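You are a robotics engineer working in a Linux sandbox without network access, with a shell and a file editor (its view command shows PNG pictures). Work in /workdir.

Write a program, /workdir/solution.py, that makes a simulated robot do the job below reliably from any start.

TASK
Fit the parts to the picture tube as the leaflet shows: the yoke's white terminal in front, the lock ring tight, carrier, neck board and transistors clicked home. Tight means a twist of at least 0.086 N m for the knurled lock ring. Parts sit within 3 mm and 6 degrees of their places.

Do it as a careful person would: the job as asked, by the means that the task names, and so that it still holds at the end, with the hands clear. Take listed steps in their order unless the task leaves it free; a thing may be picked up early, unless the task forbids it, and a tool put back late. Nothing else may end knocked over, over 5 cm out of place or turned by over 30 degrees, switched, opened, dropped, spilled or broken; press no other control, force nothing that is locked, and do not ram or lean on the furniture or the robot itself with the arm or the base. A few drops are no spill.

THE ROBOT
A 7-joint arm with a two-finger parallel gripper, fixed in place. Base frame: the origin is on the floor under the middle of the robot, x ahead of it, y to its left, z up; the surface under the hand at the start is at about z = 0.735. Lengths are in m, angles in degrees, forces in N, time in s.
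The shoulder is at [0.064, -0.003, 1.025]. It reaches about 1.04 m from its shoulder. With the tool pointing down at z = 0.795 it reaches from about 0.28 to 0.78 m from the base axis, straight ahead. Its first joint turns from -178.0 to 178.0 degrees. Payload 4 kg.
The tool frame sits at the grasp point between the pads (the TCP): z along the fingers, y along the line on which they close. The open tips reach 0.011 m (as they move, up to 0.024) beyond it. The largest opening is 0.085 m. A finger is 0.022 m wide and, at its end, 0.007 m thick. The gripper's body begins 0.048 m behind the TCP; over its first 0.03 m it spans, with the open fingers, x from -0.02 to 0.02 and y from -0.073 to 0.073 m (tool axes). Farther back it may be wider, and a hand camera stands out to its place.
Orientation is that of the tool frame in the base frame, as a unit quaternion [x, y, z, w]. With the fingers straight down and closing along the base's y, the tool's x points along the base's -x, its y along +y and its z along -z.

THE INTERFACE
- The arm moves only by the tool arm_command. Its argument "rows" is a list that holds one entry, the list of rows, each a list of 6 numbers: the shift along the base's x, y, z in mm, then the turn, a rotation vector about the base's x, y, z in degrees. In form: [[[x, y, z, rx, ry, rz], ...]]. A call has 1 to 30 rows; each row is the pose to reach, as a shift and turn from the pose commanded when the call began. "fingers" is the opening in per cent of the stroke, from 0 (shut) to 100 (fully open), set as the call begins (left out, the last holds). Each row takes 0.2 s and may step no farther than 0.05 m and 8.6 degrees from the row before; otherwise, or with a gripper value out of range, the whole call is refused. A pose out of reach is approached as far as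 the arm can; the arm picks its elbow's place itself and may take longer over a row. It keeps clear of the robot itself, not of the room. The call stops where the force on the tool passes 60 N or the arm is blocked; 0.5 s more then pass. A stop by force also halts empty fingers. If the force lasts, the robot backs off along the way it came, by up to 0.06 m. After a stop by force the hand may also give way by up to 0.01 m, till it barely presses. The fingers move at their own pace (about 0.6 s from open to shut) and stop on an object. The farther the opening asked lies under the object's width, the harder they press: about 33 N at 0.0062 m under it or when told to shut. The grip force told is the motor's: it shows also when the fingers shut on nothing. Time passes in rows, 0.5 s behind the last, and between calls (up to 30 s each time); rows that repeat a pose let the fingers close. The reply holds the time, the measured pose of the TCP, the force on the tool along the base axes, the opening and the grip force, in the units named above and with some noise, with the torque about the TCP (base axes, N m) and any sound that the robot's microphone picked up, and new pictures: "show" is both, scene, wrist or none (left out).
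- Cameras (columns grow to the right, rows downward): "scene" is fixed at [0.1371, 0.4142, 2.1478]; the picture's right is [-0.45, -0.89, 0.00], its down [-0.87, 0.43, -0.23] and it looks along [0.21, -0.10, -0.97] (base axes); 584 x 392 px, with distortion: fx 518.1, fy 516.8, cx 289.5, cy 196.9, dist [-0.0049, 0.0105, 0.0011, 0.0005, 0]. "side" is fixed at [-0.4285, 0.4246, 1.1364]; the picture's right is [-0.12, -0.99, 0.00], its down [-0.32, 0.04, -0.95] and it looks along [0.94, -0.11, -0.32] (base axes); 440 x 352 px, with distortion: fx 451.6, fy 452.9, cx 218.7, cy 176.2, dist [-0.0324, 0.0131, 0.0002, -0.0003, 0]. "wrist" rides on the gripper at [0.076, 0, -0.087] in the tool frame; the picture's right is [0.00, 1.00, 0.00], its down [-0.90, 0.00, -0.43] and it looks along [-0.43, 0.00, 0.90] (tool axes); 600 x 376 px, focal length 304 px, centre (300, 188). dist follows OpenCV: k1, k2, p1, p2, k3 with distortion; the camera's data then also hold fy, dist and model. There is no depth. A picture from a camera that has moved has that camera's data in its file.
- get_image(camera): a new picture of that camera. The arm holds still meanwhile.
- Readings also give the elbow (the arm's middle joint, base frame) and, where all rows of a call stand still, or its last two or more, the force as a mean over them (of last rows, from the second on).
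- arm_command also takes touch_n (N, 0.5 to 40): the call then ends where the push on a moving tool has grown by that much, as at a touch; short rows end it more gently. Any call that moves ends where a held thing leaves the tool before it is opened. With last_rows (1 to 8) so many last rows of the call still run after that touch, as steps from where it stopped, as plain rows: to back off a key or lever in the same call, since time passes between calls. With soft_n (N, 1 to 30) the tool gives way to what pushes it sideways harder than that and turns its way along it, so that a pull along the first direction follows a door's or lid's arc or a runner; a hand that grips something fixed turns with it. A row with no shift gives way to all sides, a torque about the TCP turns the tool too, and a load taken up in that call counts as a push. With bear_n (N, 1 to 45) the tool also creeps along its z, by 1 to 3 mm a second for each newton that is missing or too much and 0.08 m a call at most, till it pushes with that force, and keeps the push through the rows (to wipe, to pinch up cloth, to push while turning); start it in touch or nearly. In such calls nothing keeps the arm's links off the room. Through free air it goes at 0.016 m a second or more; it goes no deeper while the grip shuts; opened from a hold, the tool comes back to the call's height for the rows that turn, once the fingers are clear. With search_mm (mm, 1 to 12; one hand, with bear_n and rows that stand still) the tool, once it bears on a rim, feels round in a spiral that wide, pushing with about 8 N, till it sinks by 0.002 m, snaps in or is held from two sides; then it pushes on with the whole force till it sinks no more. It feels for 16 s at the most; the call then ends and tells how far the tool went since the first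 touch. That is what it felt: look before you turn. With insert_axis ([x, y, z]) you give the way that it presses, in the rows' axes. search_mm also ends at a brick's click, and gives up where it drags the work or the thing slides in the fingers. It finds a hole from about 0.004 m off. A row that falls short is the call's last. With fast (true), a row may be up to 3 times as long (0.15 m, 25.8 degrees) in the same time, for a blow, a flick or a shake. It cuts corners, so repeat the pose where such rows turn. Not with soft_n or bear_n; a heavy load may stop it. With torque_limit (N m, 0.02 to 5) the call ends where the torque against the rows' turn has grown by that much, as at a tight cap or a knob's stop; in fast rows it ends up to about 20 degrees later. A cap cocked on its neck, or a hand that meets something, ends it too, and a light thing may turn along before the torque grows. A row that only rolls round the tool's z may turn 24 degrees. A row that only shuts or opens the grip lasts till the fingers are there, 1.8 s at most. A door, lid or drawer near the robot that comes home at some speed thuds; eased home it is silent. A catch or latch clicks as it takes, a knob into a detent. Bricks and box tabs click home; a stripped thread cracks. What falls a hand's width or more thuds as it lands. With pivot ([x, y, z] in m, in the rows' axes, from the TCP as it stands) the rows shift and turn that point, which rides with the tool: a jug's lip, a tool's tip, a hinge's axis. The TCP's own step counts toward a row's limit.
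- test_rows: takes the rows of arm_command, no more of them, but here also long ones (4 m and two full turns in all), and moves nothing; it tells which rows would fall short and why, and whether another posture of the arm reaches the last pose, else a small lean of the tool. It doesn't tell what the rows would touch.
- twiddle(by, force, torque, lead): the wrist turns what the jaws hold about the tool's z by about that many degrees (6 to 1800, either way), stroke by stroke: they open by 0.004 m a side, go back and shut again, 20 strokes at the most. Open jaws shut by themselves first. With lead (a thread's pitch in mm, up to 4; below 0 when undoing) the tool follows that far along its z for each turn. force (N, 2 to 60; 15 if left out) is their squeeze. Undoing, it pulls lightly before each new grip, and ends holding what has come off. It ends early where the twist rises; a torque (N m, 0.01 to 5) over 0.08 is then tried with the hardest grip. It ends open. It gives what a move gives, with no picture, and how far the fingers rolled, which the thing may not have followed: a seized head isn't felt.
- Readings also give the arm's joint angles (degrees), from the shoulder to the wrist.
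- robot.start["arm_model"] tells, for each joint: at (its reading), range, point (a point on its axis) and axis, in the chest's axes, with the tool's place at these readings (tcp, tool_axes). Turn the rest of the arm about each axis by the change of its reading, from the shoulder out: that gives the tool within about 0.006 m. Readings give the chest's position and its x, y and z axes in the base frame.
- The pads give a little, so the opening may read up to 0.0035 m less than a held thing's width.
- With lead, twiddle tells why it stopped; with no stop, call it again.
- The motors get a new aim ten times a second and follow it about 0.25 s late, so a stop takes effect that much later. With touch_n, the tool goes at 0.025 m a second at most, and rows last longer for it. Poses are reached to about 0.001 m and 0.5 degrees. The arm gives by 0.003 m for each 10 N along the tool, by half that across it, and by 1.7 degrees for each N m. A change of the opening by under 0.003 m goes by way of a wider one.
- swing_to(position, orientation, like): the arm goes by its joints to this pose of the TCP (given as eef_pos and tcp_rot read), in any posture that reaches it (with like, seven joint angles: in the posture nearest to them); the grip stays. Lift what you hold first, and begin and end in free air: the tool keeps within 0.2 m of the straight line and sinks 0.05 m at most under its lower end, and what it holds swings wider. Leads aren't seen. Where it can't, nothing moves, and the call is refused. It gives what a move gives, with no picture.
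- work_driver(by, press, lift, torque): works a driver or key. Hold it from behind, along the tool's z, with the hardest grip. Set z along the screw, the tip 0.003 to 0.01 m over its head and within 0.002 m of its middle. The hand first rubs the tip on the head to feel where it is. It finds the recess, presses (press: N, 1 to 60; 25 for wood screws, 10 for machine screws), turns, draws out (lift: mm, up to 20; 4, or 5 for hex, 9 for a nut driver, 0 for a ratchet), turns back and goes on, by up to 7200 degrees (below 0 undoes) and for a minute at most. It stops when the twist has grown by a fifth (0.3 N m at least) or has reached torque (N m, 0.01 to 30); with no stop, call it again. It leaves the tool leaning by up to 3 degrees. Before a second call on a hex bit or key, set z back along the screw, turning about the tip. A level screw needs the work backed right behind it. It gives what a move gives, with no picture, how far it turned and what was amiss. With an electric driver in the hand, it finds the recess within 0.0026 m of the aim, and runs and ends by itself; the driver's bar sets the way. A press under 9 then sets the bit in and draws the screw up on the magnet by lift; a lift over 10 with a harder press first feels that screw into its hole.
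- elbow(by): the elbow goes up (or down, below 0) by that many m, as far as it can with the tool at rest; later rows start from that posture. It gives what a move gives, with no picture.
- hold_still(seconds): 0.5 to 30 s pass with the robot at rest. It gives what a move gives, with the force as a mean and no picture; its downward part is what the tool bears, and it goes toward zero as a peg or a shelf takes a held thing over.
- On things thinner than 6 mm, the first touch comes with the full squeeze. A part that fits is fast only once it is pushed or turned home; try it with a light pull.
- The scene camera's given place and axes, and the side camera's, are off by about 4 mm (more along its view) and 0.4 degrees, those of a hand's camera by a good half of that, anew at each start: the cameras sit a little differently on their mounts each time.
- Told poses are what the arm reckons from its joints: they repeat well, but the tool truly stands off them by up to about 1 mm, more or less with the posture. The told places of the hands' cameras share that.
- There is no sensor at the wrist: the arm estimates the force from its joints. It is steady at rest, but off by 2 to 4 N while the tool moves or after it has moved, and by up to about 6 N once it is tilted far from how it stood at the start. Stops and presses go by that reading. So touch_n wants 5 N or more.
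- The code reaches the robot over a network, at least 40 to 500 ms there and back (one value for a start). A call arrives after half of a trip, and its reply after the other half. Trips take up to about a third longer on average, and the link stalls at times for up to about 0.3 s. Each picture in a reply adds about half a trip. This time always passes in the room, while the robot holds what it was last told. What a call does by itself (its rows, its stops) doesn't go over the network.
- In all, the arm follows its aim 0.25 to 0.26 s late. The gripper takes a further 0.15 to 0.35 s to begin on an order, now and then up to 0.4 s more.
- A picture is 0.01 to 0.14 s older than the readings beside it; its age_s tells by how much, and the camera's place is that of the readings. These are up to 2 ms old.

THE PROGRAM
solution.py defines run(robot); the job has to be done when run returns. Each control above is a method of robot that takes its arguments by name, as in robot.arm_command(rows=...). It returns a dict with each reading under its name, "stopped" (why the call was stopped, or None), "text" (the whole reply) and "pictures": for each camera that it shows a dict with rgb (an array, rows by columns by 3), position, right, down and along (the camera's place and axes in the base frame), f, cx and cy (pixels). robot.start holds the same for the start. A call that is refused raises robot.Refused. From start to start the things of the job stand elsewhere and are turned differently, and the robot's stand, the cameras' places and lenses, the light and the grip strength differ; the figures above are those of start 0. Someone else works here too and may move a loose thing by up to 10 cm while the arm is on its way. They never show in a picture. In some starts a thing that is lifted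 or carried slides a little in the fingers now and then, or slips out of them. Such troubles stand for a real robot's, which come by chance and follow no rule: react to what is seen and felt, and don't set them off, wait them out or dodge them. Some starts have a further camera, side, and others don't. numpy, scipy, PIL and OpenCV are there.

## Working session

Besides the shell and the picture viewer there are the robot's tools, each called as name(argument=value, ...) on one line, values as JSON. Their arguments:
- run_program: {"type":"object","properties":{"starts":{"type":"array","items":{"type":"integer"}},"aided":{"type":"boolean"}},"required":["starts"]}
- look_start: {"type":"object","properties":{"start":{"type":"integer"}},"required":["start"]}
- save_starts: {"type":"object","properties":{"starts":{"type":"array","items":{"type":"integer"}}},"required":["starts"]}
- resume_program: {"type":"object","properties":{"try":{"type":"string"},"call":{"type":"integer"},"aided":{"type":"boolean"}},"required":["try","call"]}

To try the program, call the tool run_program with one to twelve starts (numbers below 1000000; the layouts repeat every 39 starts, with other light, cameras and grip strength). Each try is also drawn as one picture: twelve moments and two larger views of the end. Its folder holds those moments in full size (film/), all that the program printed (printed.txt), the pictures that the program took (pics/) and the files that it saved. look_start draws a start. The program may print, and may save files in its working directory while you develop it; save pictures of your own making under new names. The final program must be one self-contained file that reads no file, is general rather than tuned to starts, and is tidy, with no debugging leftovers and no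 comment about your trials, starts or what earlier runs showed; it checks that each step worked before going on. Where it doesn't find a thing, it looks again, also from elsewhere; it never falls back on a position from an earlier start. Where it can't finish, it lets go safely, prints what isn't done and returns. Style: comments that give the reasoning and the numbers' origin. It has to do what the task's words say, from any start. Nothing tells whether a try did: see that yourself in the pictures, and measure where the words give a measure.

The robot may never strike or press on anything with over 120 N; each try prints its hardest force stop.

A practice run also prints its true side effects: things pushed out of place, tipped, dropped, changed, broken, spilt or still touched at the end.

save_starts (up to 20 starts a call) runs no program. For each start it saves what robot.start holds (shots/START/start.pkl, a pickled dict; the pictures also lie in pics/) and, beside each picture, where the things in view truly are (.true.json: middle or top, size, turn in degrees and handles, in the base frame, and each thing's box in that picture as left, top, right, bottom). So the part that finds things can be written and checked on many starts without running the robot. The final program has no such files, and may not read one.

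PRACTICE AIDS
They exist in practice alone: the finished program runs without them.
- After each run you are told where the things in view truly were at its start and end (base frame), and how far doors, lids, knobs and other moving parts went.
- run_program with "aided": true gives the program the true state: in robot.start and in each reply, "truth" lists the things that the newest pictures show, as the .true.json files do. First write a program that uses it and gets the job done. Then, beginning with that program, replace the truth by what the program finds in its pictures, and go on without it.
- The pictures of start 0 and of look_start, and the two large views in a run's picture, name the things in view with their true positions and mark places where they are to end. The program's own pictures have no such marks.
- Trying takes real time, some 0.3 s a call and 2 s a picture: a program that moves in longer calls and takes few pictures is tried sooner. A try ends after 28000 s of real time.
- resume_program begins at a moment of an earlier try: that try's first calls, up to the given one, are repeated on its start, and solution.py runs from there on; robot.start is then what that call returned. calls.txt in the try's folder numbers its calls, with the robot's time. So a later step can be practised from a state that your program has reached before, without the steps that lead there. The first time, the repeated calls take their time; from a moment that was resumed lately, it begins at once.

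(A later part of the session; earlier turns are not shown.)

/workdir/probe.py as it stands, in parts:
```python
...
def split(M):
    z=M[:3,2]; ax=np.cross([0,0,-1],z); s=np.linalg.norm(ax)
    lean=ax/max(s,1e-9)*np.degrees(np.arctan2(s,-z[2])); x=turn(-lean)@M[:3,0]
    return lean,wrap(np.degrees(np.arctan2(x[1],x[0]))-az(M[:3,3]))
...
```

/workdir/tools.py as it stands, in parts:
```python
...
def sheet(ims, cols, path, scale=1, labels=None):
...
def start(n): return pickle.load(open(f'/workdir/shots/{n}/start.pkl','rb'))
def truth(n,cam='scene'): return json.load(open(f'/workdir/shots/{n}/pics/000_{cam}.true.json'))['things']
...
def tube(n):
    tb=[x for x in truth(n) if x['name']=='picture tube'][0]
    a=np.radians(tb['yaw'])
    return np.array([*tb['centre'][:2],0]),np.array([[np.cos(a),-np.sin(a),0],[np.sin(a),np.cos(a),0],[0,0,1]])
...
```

View /workdir/tmp/a.png

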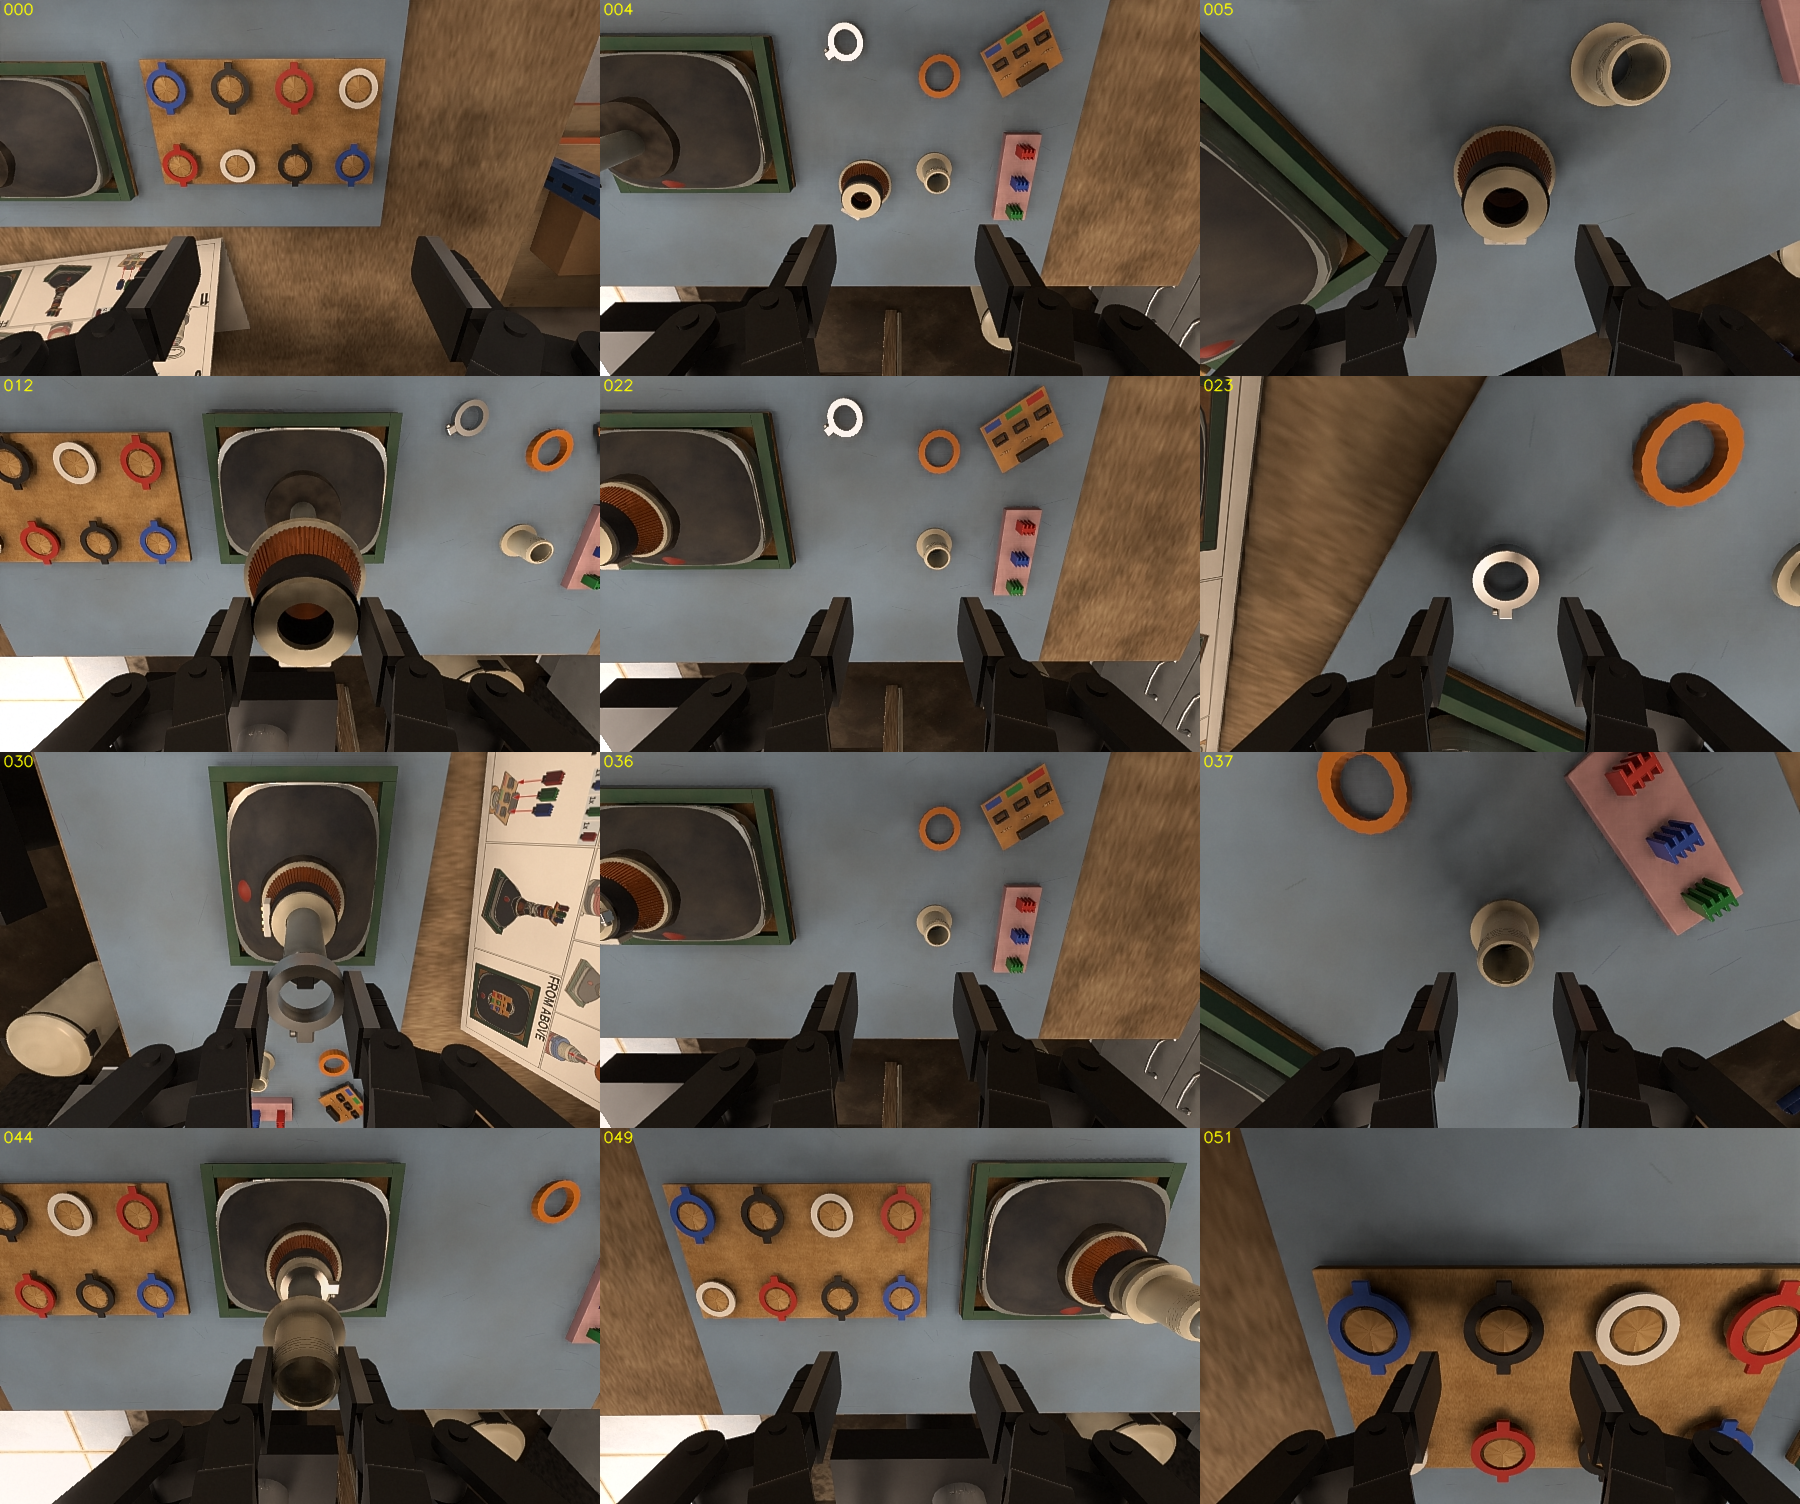

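View /workdir/tmp/b.png

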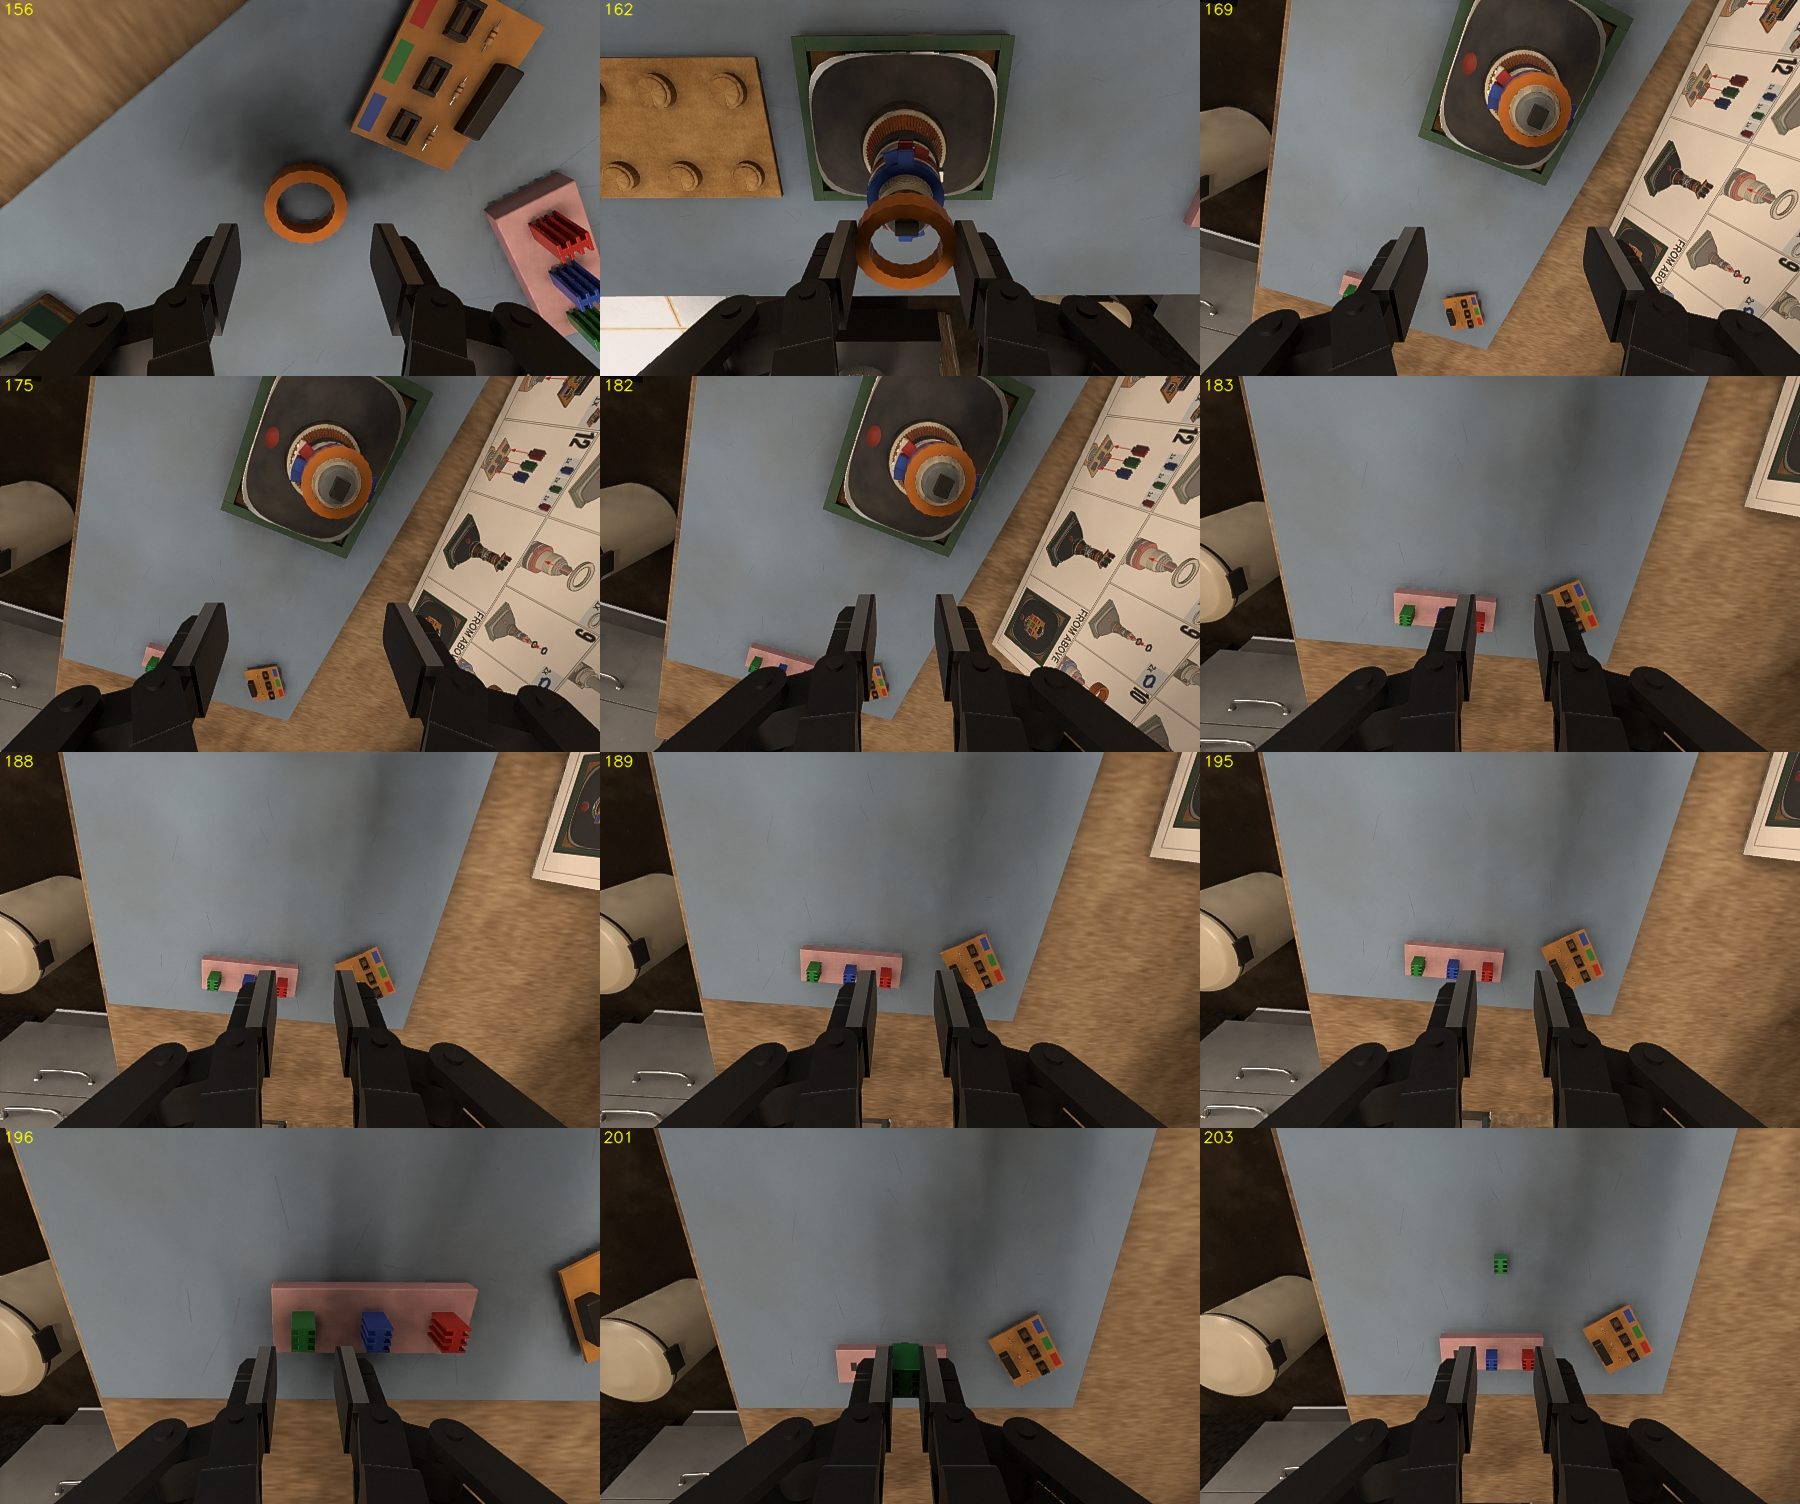

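```bash
cd /workdir; for s in 11 12; do echo == $s; cut -c1-170 runs/010_start$s/printed.txt | head -50; done; grep -h -A3 -i "twiddle" runs/010_start*/calls.txt | cut -c1-260 | head -40
```

```text
== 11
posture [43.0, 35.1, -0.2, 54.9, -0.1, 89.9, 1.7]
      MOVED 31.1 deflection yoke (array([ -0.,  -0., 869.]), 0.0) [ -0.7  -0.7 861. ] 0.0 0 tool [  0.8  -0.4 904.9]
deflection yoke put, short 0.1 31.1
yoke clamp put, short 0.6 60.4
      85.6 heard: snap
ring carrier put, short 0.2 87.9
black magnet ring put, short 1.0 113.9
black magnet ring put, short 0.7 137.5
white spacer ring put, short 0.6 164.2
red magnet ring put, short 0.3 189.6
red magnet ring put, short 0.3 215.6
white spacer ring bad width 0.0399
white spacer ring bad width 0.0399
blue magnet ring put, short -0.3 262.5
      SLID 273.6 blue magnet ring after 1.2 [  0.6   0.1  18.8 -90.2  -0.2] -> [  2.5   4.6  70.8 -99.2  25.8] w 0.0313 at [-374.8   36.8  764. ] 26
      274.7 STOP stopped in row 3: the held thing left the tool; the commanded pose is now the measured one w 0.0
      SLID 274.7 blue magnet ring after 2.3 [  2.5   4.6  70.8 -99.2  25.8] -> [  3.1 -19.6  89.2 -99.   25.6] w 0.0 at [-374.8   36.8  764. ] 26
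blue magnet ring LOST
      SLID 276.3 blue magnet ring after 3.9 [  3.1 -19.6  89.2 -99.   25.6] -> [  6.  -15.8  87.8 -99.2  25.7] w 0.0 at [-374.8   36.8  764. ] 26
      lies [(array([ -0.,  -0., 914.]), 0.0, 0), (array([-374.8,   36.8,  764. ]), -9.0, 26)]
blue magnet ring awkward [-374.8   36.8  764. ] 26
      SLID 305.4 knurled lock ring after 14.4 [  3.9   1.2  17.9 -65.9   0.8] -> [  3.7   1.   17.5 -73.3  11.5] w 0.0399 at [  0.7   2.1 936. ] 12
      MOVED 369.7 knurled lock ring (array([  0.7,   2.1, 936. ]), 17.0) [ -0.  -0. 929.] 188.0 0 tool [ -0.1  -0.2 950. ]
knurled lock ring put, short 0.9 369.7
      372.1 out of reach, approached as far as the arm can: row 7 (row 7: joint 6, 7 at its end (1 is at the shoulder); short by 0.003 m and 3.0 degrees)
neck board awkward [364.9  45.3 757. ] 0
      374.5 out of reach, approached as far as the arm can: row 2 (row 2: joint 6, 7 at its end (1 is at the shoulder); short by 0.009 m and 7.0 degrees)
      376.4 out of reach, approached as far as the arm can: row 2 (row 2: joint 6, 7 at its end (1 is at the shoulder); short by 0.038 m and 6.0 degrees)
red gun transistor bad width 0.0
      384.4 out of reach, approached as far as the arm can: row 2 (row 2: joint 6, 7 at its end (1 is at the shoulder); short by 0.008 m and 0.0 degrees)
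      386.1 out of reach, approached as far as the arm can: row 1 (row 1: joint 6, 7 at its end (1 is at the shoulder); short by 0.019 m and 3.0 degrees)
red gun transistor bad width 0.0
      393.8 out of reach, approached as far as the arm can: row 2 (row 2: joint 6, 7 at its end (1 is at the shoulder); short by 0.008 m and 0.0 degrees)
      396.1 out of reach, approached as far as the arm can: row 4 (row 4: joint 6, 7 at its end (1 is at the shoulder); short by 0.028 m and 4.0 degrees)
green gun transistor bad width 0.0
      404.1 out of reach, approached as far as the arm can: row 2 (row 2: joint 6, 7 at its end (1 is at the shoulder); short by 0.011 m and 0.0 degrees)
      405.8 out of reach, approached as far as the arm can: row 1 (row 1: joint 6, 7 at its end (1 is at the shoulder); short by 0.012 m and 2.0 degrees)
green gun transistor bad width 0.0
      413.7 out of reach, approached as far as the arm can: row 2 (row 2: joint 6, 7 at its end (1 is at the shoulder); short by 0.011 m and 0.0 degrees)
      415.5 out of reach, approached as far as the arm can: row 1 (row 1: joint 6, 7 at its end (1 is at the shoulder); short by 0.021 m and 4.0 degrees)
blue gun transistor bad width 0.0
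      423.3 out of reach, approached as far as the arm can: row 2 (row 2: joint 6, 7 at its end (1 is at the shoulder); short by 0.01 m and 0.0 degrees)
      425.0 out of reach, approached as far as the arm can: row 1 (row 1: joint 6, 7 at its end (1 is at the shoulder); short by 0.029 m and 5.0 degrees)
blue gun transistor bad width 0.0
      432.7 out of reach, approached as far as the arm can: row 2 (row 2: joint 6, 7 at its end (1 is at the shoulder); short by 0.03 m and 0.0 degrees)
== 12
posture [46.8, 36.5, -1.0, 52.4, 0.6, 91.0, -2.4]
      MOVED 31.2 deflection yoke (array([  0.,   0., 869.]), 0.0) [  0.   0. 861.] 0.0 0 tool [  0.3  -0.3 904.7]
deflection yoke put, short -0.6 31.2
      SLID 51.2 yoke clamp after 6.4 [ -4.3  -0.3  20.6 179.8  -0.6] -> [  -3.6   -0.2   21.1 -179.7   -0.5] w 0.0324 at [210.7 -42.4 960. ] 0
yoke clamp put, short 0.2 66.0
      92.0 heard: snap
ring carrier put, short -0.3 94.3
black magnet ring put, short 0.5 118.1
black magnet ring put, short 0.7 143.3
white spacer ring put, short 0.9 169.1
red magnet ring put, short 0.7 190.9
red magnet ring put, short 0.6 216.3
white spacer ring put, short 0.8 238.7
blue magnet ring put, short -0.4 260.6
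blue magnet ring awkward [-380.4   35.4  765. ] 0
knurled lock ring put, short 0.1 350.8
      353.3 out of reach, approached as far as the arm can: row 8 (row 8: joint 6, 7 at its end (1 is at the shoulder); short by 0.005 m and 5.0 degrees)
      355.0 out of reach, approached as far as the arm can: row 1 (row 1: joint 6, 7 at its end (1 is at the shoulder); short by 0.008 m and 6.0 degrees)
neck board bad width 0.0
      363.5 out of reach, approached as far as the arm can: row 3 (row 3: joint 6, 7 at its end (1 is at the shoulder); short by 0.008 m and 7.0 degrees)
      365.2 out of reach, approached as far as the arm can: row 1 (row 1: joint 6, 7 at its end (1 is at the shoulder); short by 0.008 m and 6.0 degrees)
neck board bad width 0.0
      373.7 out of reach, approached as far as the arm can: row 2 (row 2: joint 6, 7 at its end (1 is at the shoulder); short by 0.008 m and 7.0 degrees)
      375.4 out of reach, approached as far as the arm can: row 1 (row 1: joint 6, 7 at its end (1 is at the shoulder); short by 0.009 m and 2.0 degrees)
red gun transistor bad width 0.0
      383.2 out of reach, approached as far as the arm can: row 3 (row 3: joint 6, 7 at its end (1 is at the shoulder); short by 0.007 m and 7.0 degrees)
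      384.8 out of reach, approached as far as the arm can: row 1 (row 1: joint 6, 7 at its end (1 is at the shoulder); short by 0.019 m and 3.0 degrees)
red gun transistor bad width 0.0
      392.8 out of reach, approached as far as the arm can: row 3 (row 3: joint 6, 7 at its end (1 is at the shoulder); short by 0.006 m and 7.0 degrees)
      395.1 out of reach, approached as far as the arm can: row 4 (row 4: joint 6, 7 at its end (1 is at the shoulder); short by 0.039 m and 6.0 degrees)
green gun transistor bad width 0.0
      402.8 out of reach, approached as far as the arm can: row 2 (row 2: joint 6, 7 at its end (1 is at the shoulder); short by 0.01 m and 0.0 degrees)
      404.4 out of reach, approached as far as the arm can: row 1 (row 1: joint 6, 7 at its end (1 is at the shoulder); short by 0.009 m and 2.0 degrees)
green gun transistor bad width 0.0
      412.0 out of reach, approached as far as the arm can: row 2 (row 2: joint 6, 7 at its end (1 is at the shoulder); short by 0.01 m and 0.0 degrees)
blue gun transistor not seen
      413.7 out of reach, approached as far as the arm can: row 1 (row 1: joint 6, 7 at its end (1 is at the shoulder); short by 0.03 m and 0.0 degrees)
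126 365.6 s twiddle
127 367.7 s arm_command
128 368.5 s arm_command
129 369.4 s arm_command
--
134 378.3 s twiddle
135 380.4 s arm_command
136 381.2 s arm_command
137 382.1 s arm_command
--
131 369.7 s twiddle
132 372.1 s arm_command
133 372.9 s arm_command
134 374.5 s arm_command
--
122 350.8 s twiddle
123 353.3 s arm_command
124 354.1 s arm_command
125 355.0 s arm_command
--
138 383.9 s twiddle
139 386.2 s arm_command
140 387.1 s arm_command
141 388.0 s arm_command
--
136 369.3 s twiddle
137 371.5 s arm_command
138 372.3 s arm_command
139 373.1 s arm_command
--
128 393.3 s twiddle
129 395.5 s arm_command
130 396.5 s arm_command
131 397.6 s arm_command
--
131 407.5 s twiddle
132 409.9 s arm_command
133 410.9 s arm_command
134 412.0 s arm_command
```

```bash
cd /workdir; cat cal1.py; python -c "
from tools import *
s=start(0); print(s.keys()); print(s['arm_model']); print(s['text'][:1500]); print({k:(v if k!='rgb' else 0) for k,v in s['pictures']['wrist'].items()})"
```

```text
from fitlib import *
fs=sorted(glob.glob('runs/004_start5/pics/*wrist.png'))
Vs={int(f[-13:-10]):V(loadpic(f)) for f in fs}
o,R=tube(5)
W=lambda x,y,z:o+R@[x,y,z]
# circles: name, centre, radius, views
C=[('red',W(-.1705,.034,.7668),.021,[55,56,60,4]),('white',W(-.2405,.0335,.7668),.021,[56,60,62,4]),('blue',W(-.171,-.056,.7668),.021,[55,56,62,4]),
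('yoke_o',W(.1845,-.0805,.792),.021,[14,15,4]),('yoke_i',W(.185,-.08,.792),.0115,[14,15,4,21]),
('car_i',W(.268,-.06,.788),.0115,[14,15,19,21,44,26]),('clamp_o',W(.175,.053,.756),.016,[25,30,32,15]),('clamp_i',W(.175,.053,.756),.012,[25,30,32,15]),
('lock_i',W(.268,.045,.756),.0145,[25,26,21,30,32,36])]
U,T=circ()
x=np.r_[np.zeros(6),np.concatenate([[*c[1],c[2]] for c in C])]
for reach in (4,3,3,2,2,2):
    for v in Vs.values(): v.set(x[:6])
    obs=[]
    for i,c in enumerate(C):
        q=x[6+4*i:10+4*i]
        for k in c[3]:
            e,n,ok,b=Vs[k].edges(q[:3]+U*q[3],T,reach)
            far=(U@(Vs[k].o-q[:3]))
            ok&=(far<0.01) if not c[0].endswith('_i') else (far>-0.01)|(c[0] in('yoke_i','car_i'))
            obs.append((i,k,U[ok],e[ok],n[ok]))
    def res(x):
        for v in Vs.values(): v.set(x[:6])
        r=[((Vs[k].proj(x[6+4*i:9+4*i]+u*x[9+4*i])-e)*n).sum(1) for i,k,u,e,n in obs]
        return np.concatenate(r+[x[:3]/0.002*0.3,x[3:6]/0.004*0.3,[(x[6+4*3+2]-0.792)*1e5]])
    s=least_squares(res,x,loss='cauchy',f_scale=max(0.4,reach/4),x_scale=0.001); x=s.x
    print(reach,np.median(abs(s.fun)),np.round(x[:3]*1000,2),np.round(np.degrees(x[3:6]),3))
for i,c in enumerate(C): print(c[0],np.round(R.T@(x[6+4*i:9+4*i]-o)*1000,2),round(x[9+4*i]*1000,2))
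np.save('tmp/cal5.npy',x[:6])
dict_keys(['stopped', 'text', 't', 'eef_pos', 'tcp_rot', 'ft_force', 'ft_torque', 'width', 'finger_force', 'joint angles', 'elbow', 'chest position', 'chest axes', 'pictures', 'arm_model'])
{'at': [49.49, 15.7, 0.13, 88.58, -0.03, 75.7, 130.65], 'range': [[-175.0, 175.0], [-126.0, 126.0], [-175.0, 175.0], [2.0, 145.0], [-175.0, 175.0], [-117.0, 117.0], [-175.0, 175.0]], 'point': [[0.06, 0.0, -0.1284], [0.0641, -0.0035, 0.0], [0.1059, 0.0357, 0.2025], [0.1381, 0.0831, 0.4051], [0.2648, 0.2405, 0.3536], [0.3315, 0.3185, 0.3275], [0.3314, 0.3187, 0.16]], 'axis': [[0.0, 0.0, 1.0], [-0.7603, 0.6495, 0.0], [-0.1758, -0.2058, -0.9627], [-0.759, 0.6511, -0.0006], [-0.6311, -0.7354, 0.2467], [-0.7589, 0.6512, -0.0001], [-0.0003, -0.0002, 1.0]], 'slides': [False, False, False, False, False, False, False], 'tcp': [0.3314, 0.3187, 0.018], 'tool_axes': [[-1.0, -0.0003, -0.0003], [-0.0003, 1.0, 0.0002], [0.0003, 0.0002, -1.0]]}
t: 0.0
eef_pos: [0.3313, 0.3189, 1.0428]
tcp_rot: [0.0, 1.0, 0.0, 0.0]
ft_force: [0.0, 0.0, 0.0]
ft_torque: [0.0, 0.0, 0.0]
width: 0.0853
finger_force: 0.0
joint angles: [49.5, 15.7, 0.1, 88.6, 0.0, 75.7, 130.7]
elbow: [0.138, 0.0831, 1.4299]
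chest position: [0.0, -0.0001, 1.0249]
chest axes: [[1.0, 0.0, 0.0], [0.0, 1.0, 0.0], [0.0, 0.0, 1.0]]
{'position': array([0.2571, 0.3185, 1.1282]), 'right': array([-0.001 ,  1.    ,  0.0024]), 'down': array([ 9.022e-01, -1.000e-04,  4.314e-01]), 'along': array([ 0.4314,  0.0025, -0.9022]), 'f': 304.3, 'cx': 300.0, 'cy': 188.0, 'age_s': 0.043, 'rgb': 0}
```

```bash
cd /workdir; python -c "
from tools import *
import glob
fs=sorted(glob.glob('runs/004_start5/pics/*_wrist.png'))
ims=[np.array(Image.open(f).convert('RGB')) for f in fs]
print(len(fs))
sheet(ims,5,'tmp/a.png',0.62,[f.split('/')[-1][:3] for f in fs])
for n in range(39):
    o,R=tube(n); T=truth(n)
    print(n,[round(t['foot_top_z'][0]*1000) for t in T if t['name'] in('picture tube','deflection yoke','ring carrier')],end='; ')
"
```

```text
23
0 [746, 746, 746]; 1 [746, 746, 746]; 2 [746, 746, 746]; 3 [746, 746, 746]; 4 [746, 746, 746]; 5 [746, 746, 746]; 6 [746, 746, 746]; 7 [746, 746, 746]; 8 [746, 746, 746]; 9 [746, 746, 746]; 10 [746, 746, 746]; 11 [746, 746, 746]; 12 [746, 746, 746]; 13 [746, 746, 746]; 14 [746, 746, 746]; 15 [746, 746, 746]; 16 [746, 746, 746]; 17 [746, 746, 746]; 18 [746, 746, 746]; 19 [746, 746, 746]; 20 [746, 746, 746]; 21 [746, 746, 746]; 22 [746, 746, 746]; 23 [746, 746, 746]; 24 [746, 746, 746]; 25 [746, 746, 746]; 26 [746, 746, 746]; 27 [746, 746, 746]; 28 [746, 746, 746]; 29 [746, 746, 746]; 30 [746, 746, 746]; 31 [746, 746, 746]; 32 [746, 746, 746]; 33 [746, 746, 746]; 34 [746, 746, 746]; 35 [746, 746, 746]; 36 [746, 746, 746]; 37 [746, 746, 746]; 38 [746, 746, 746]; 
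```

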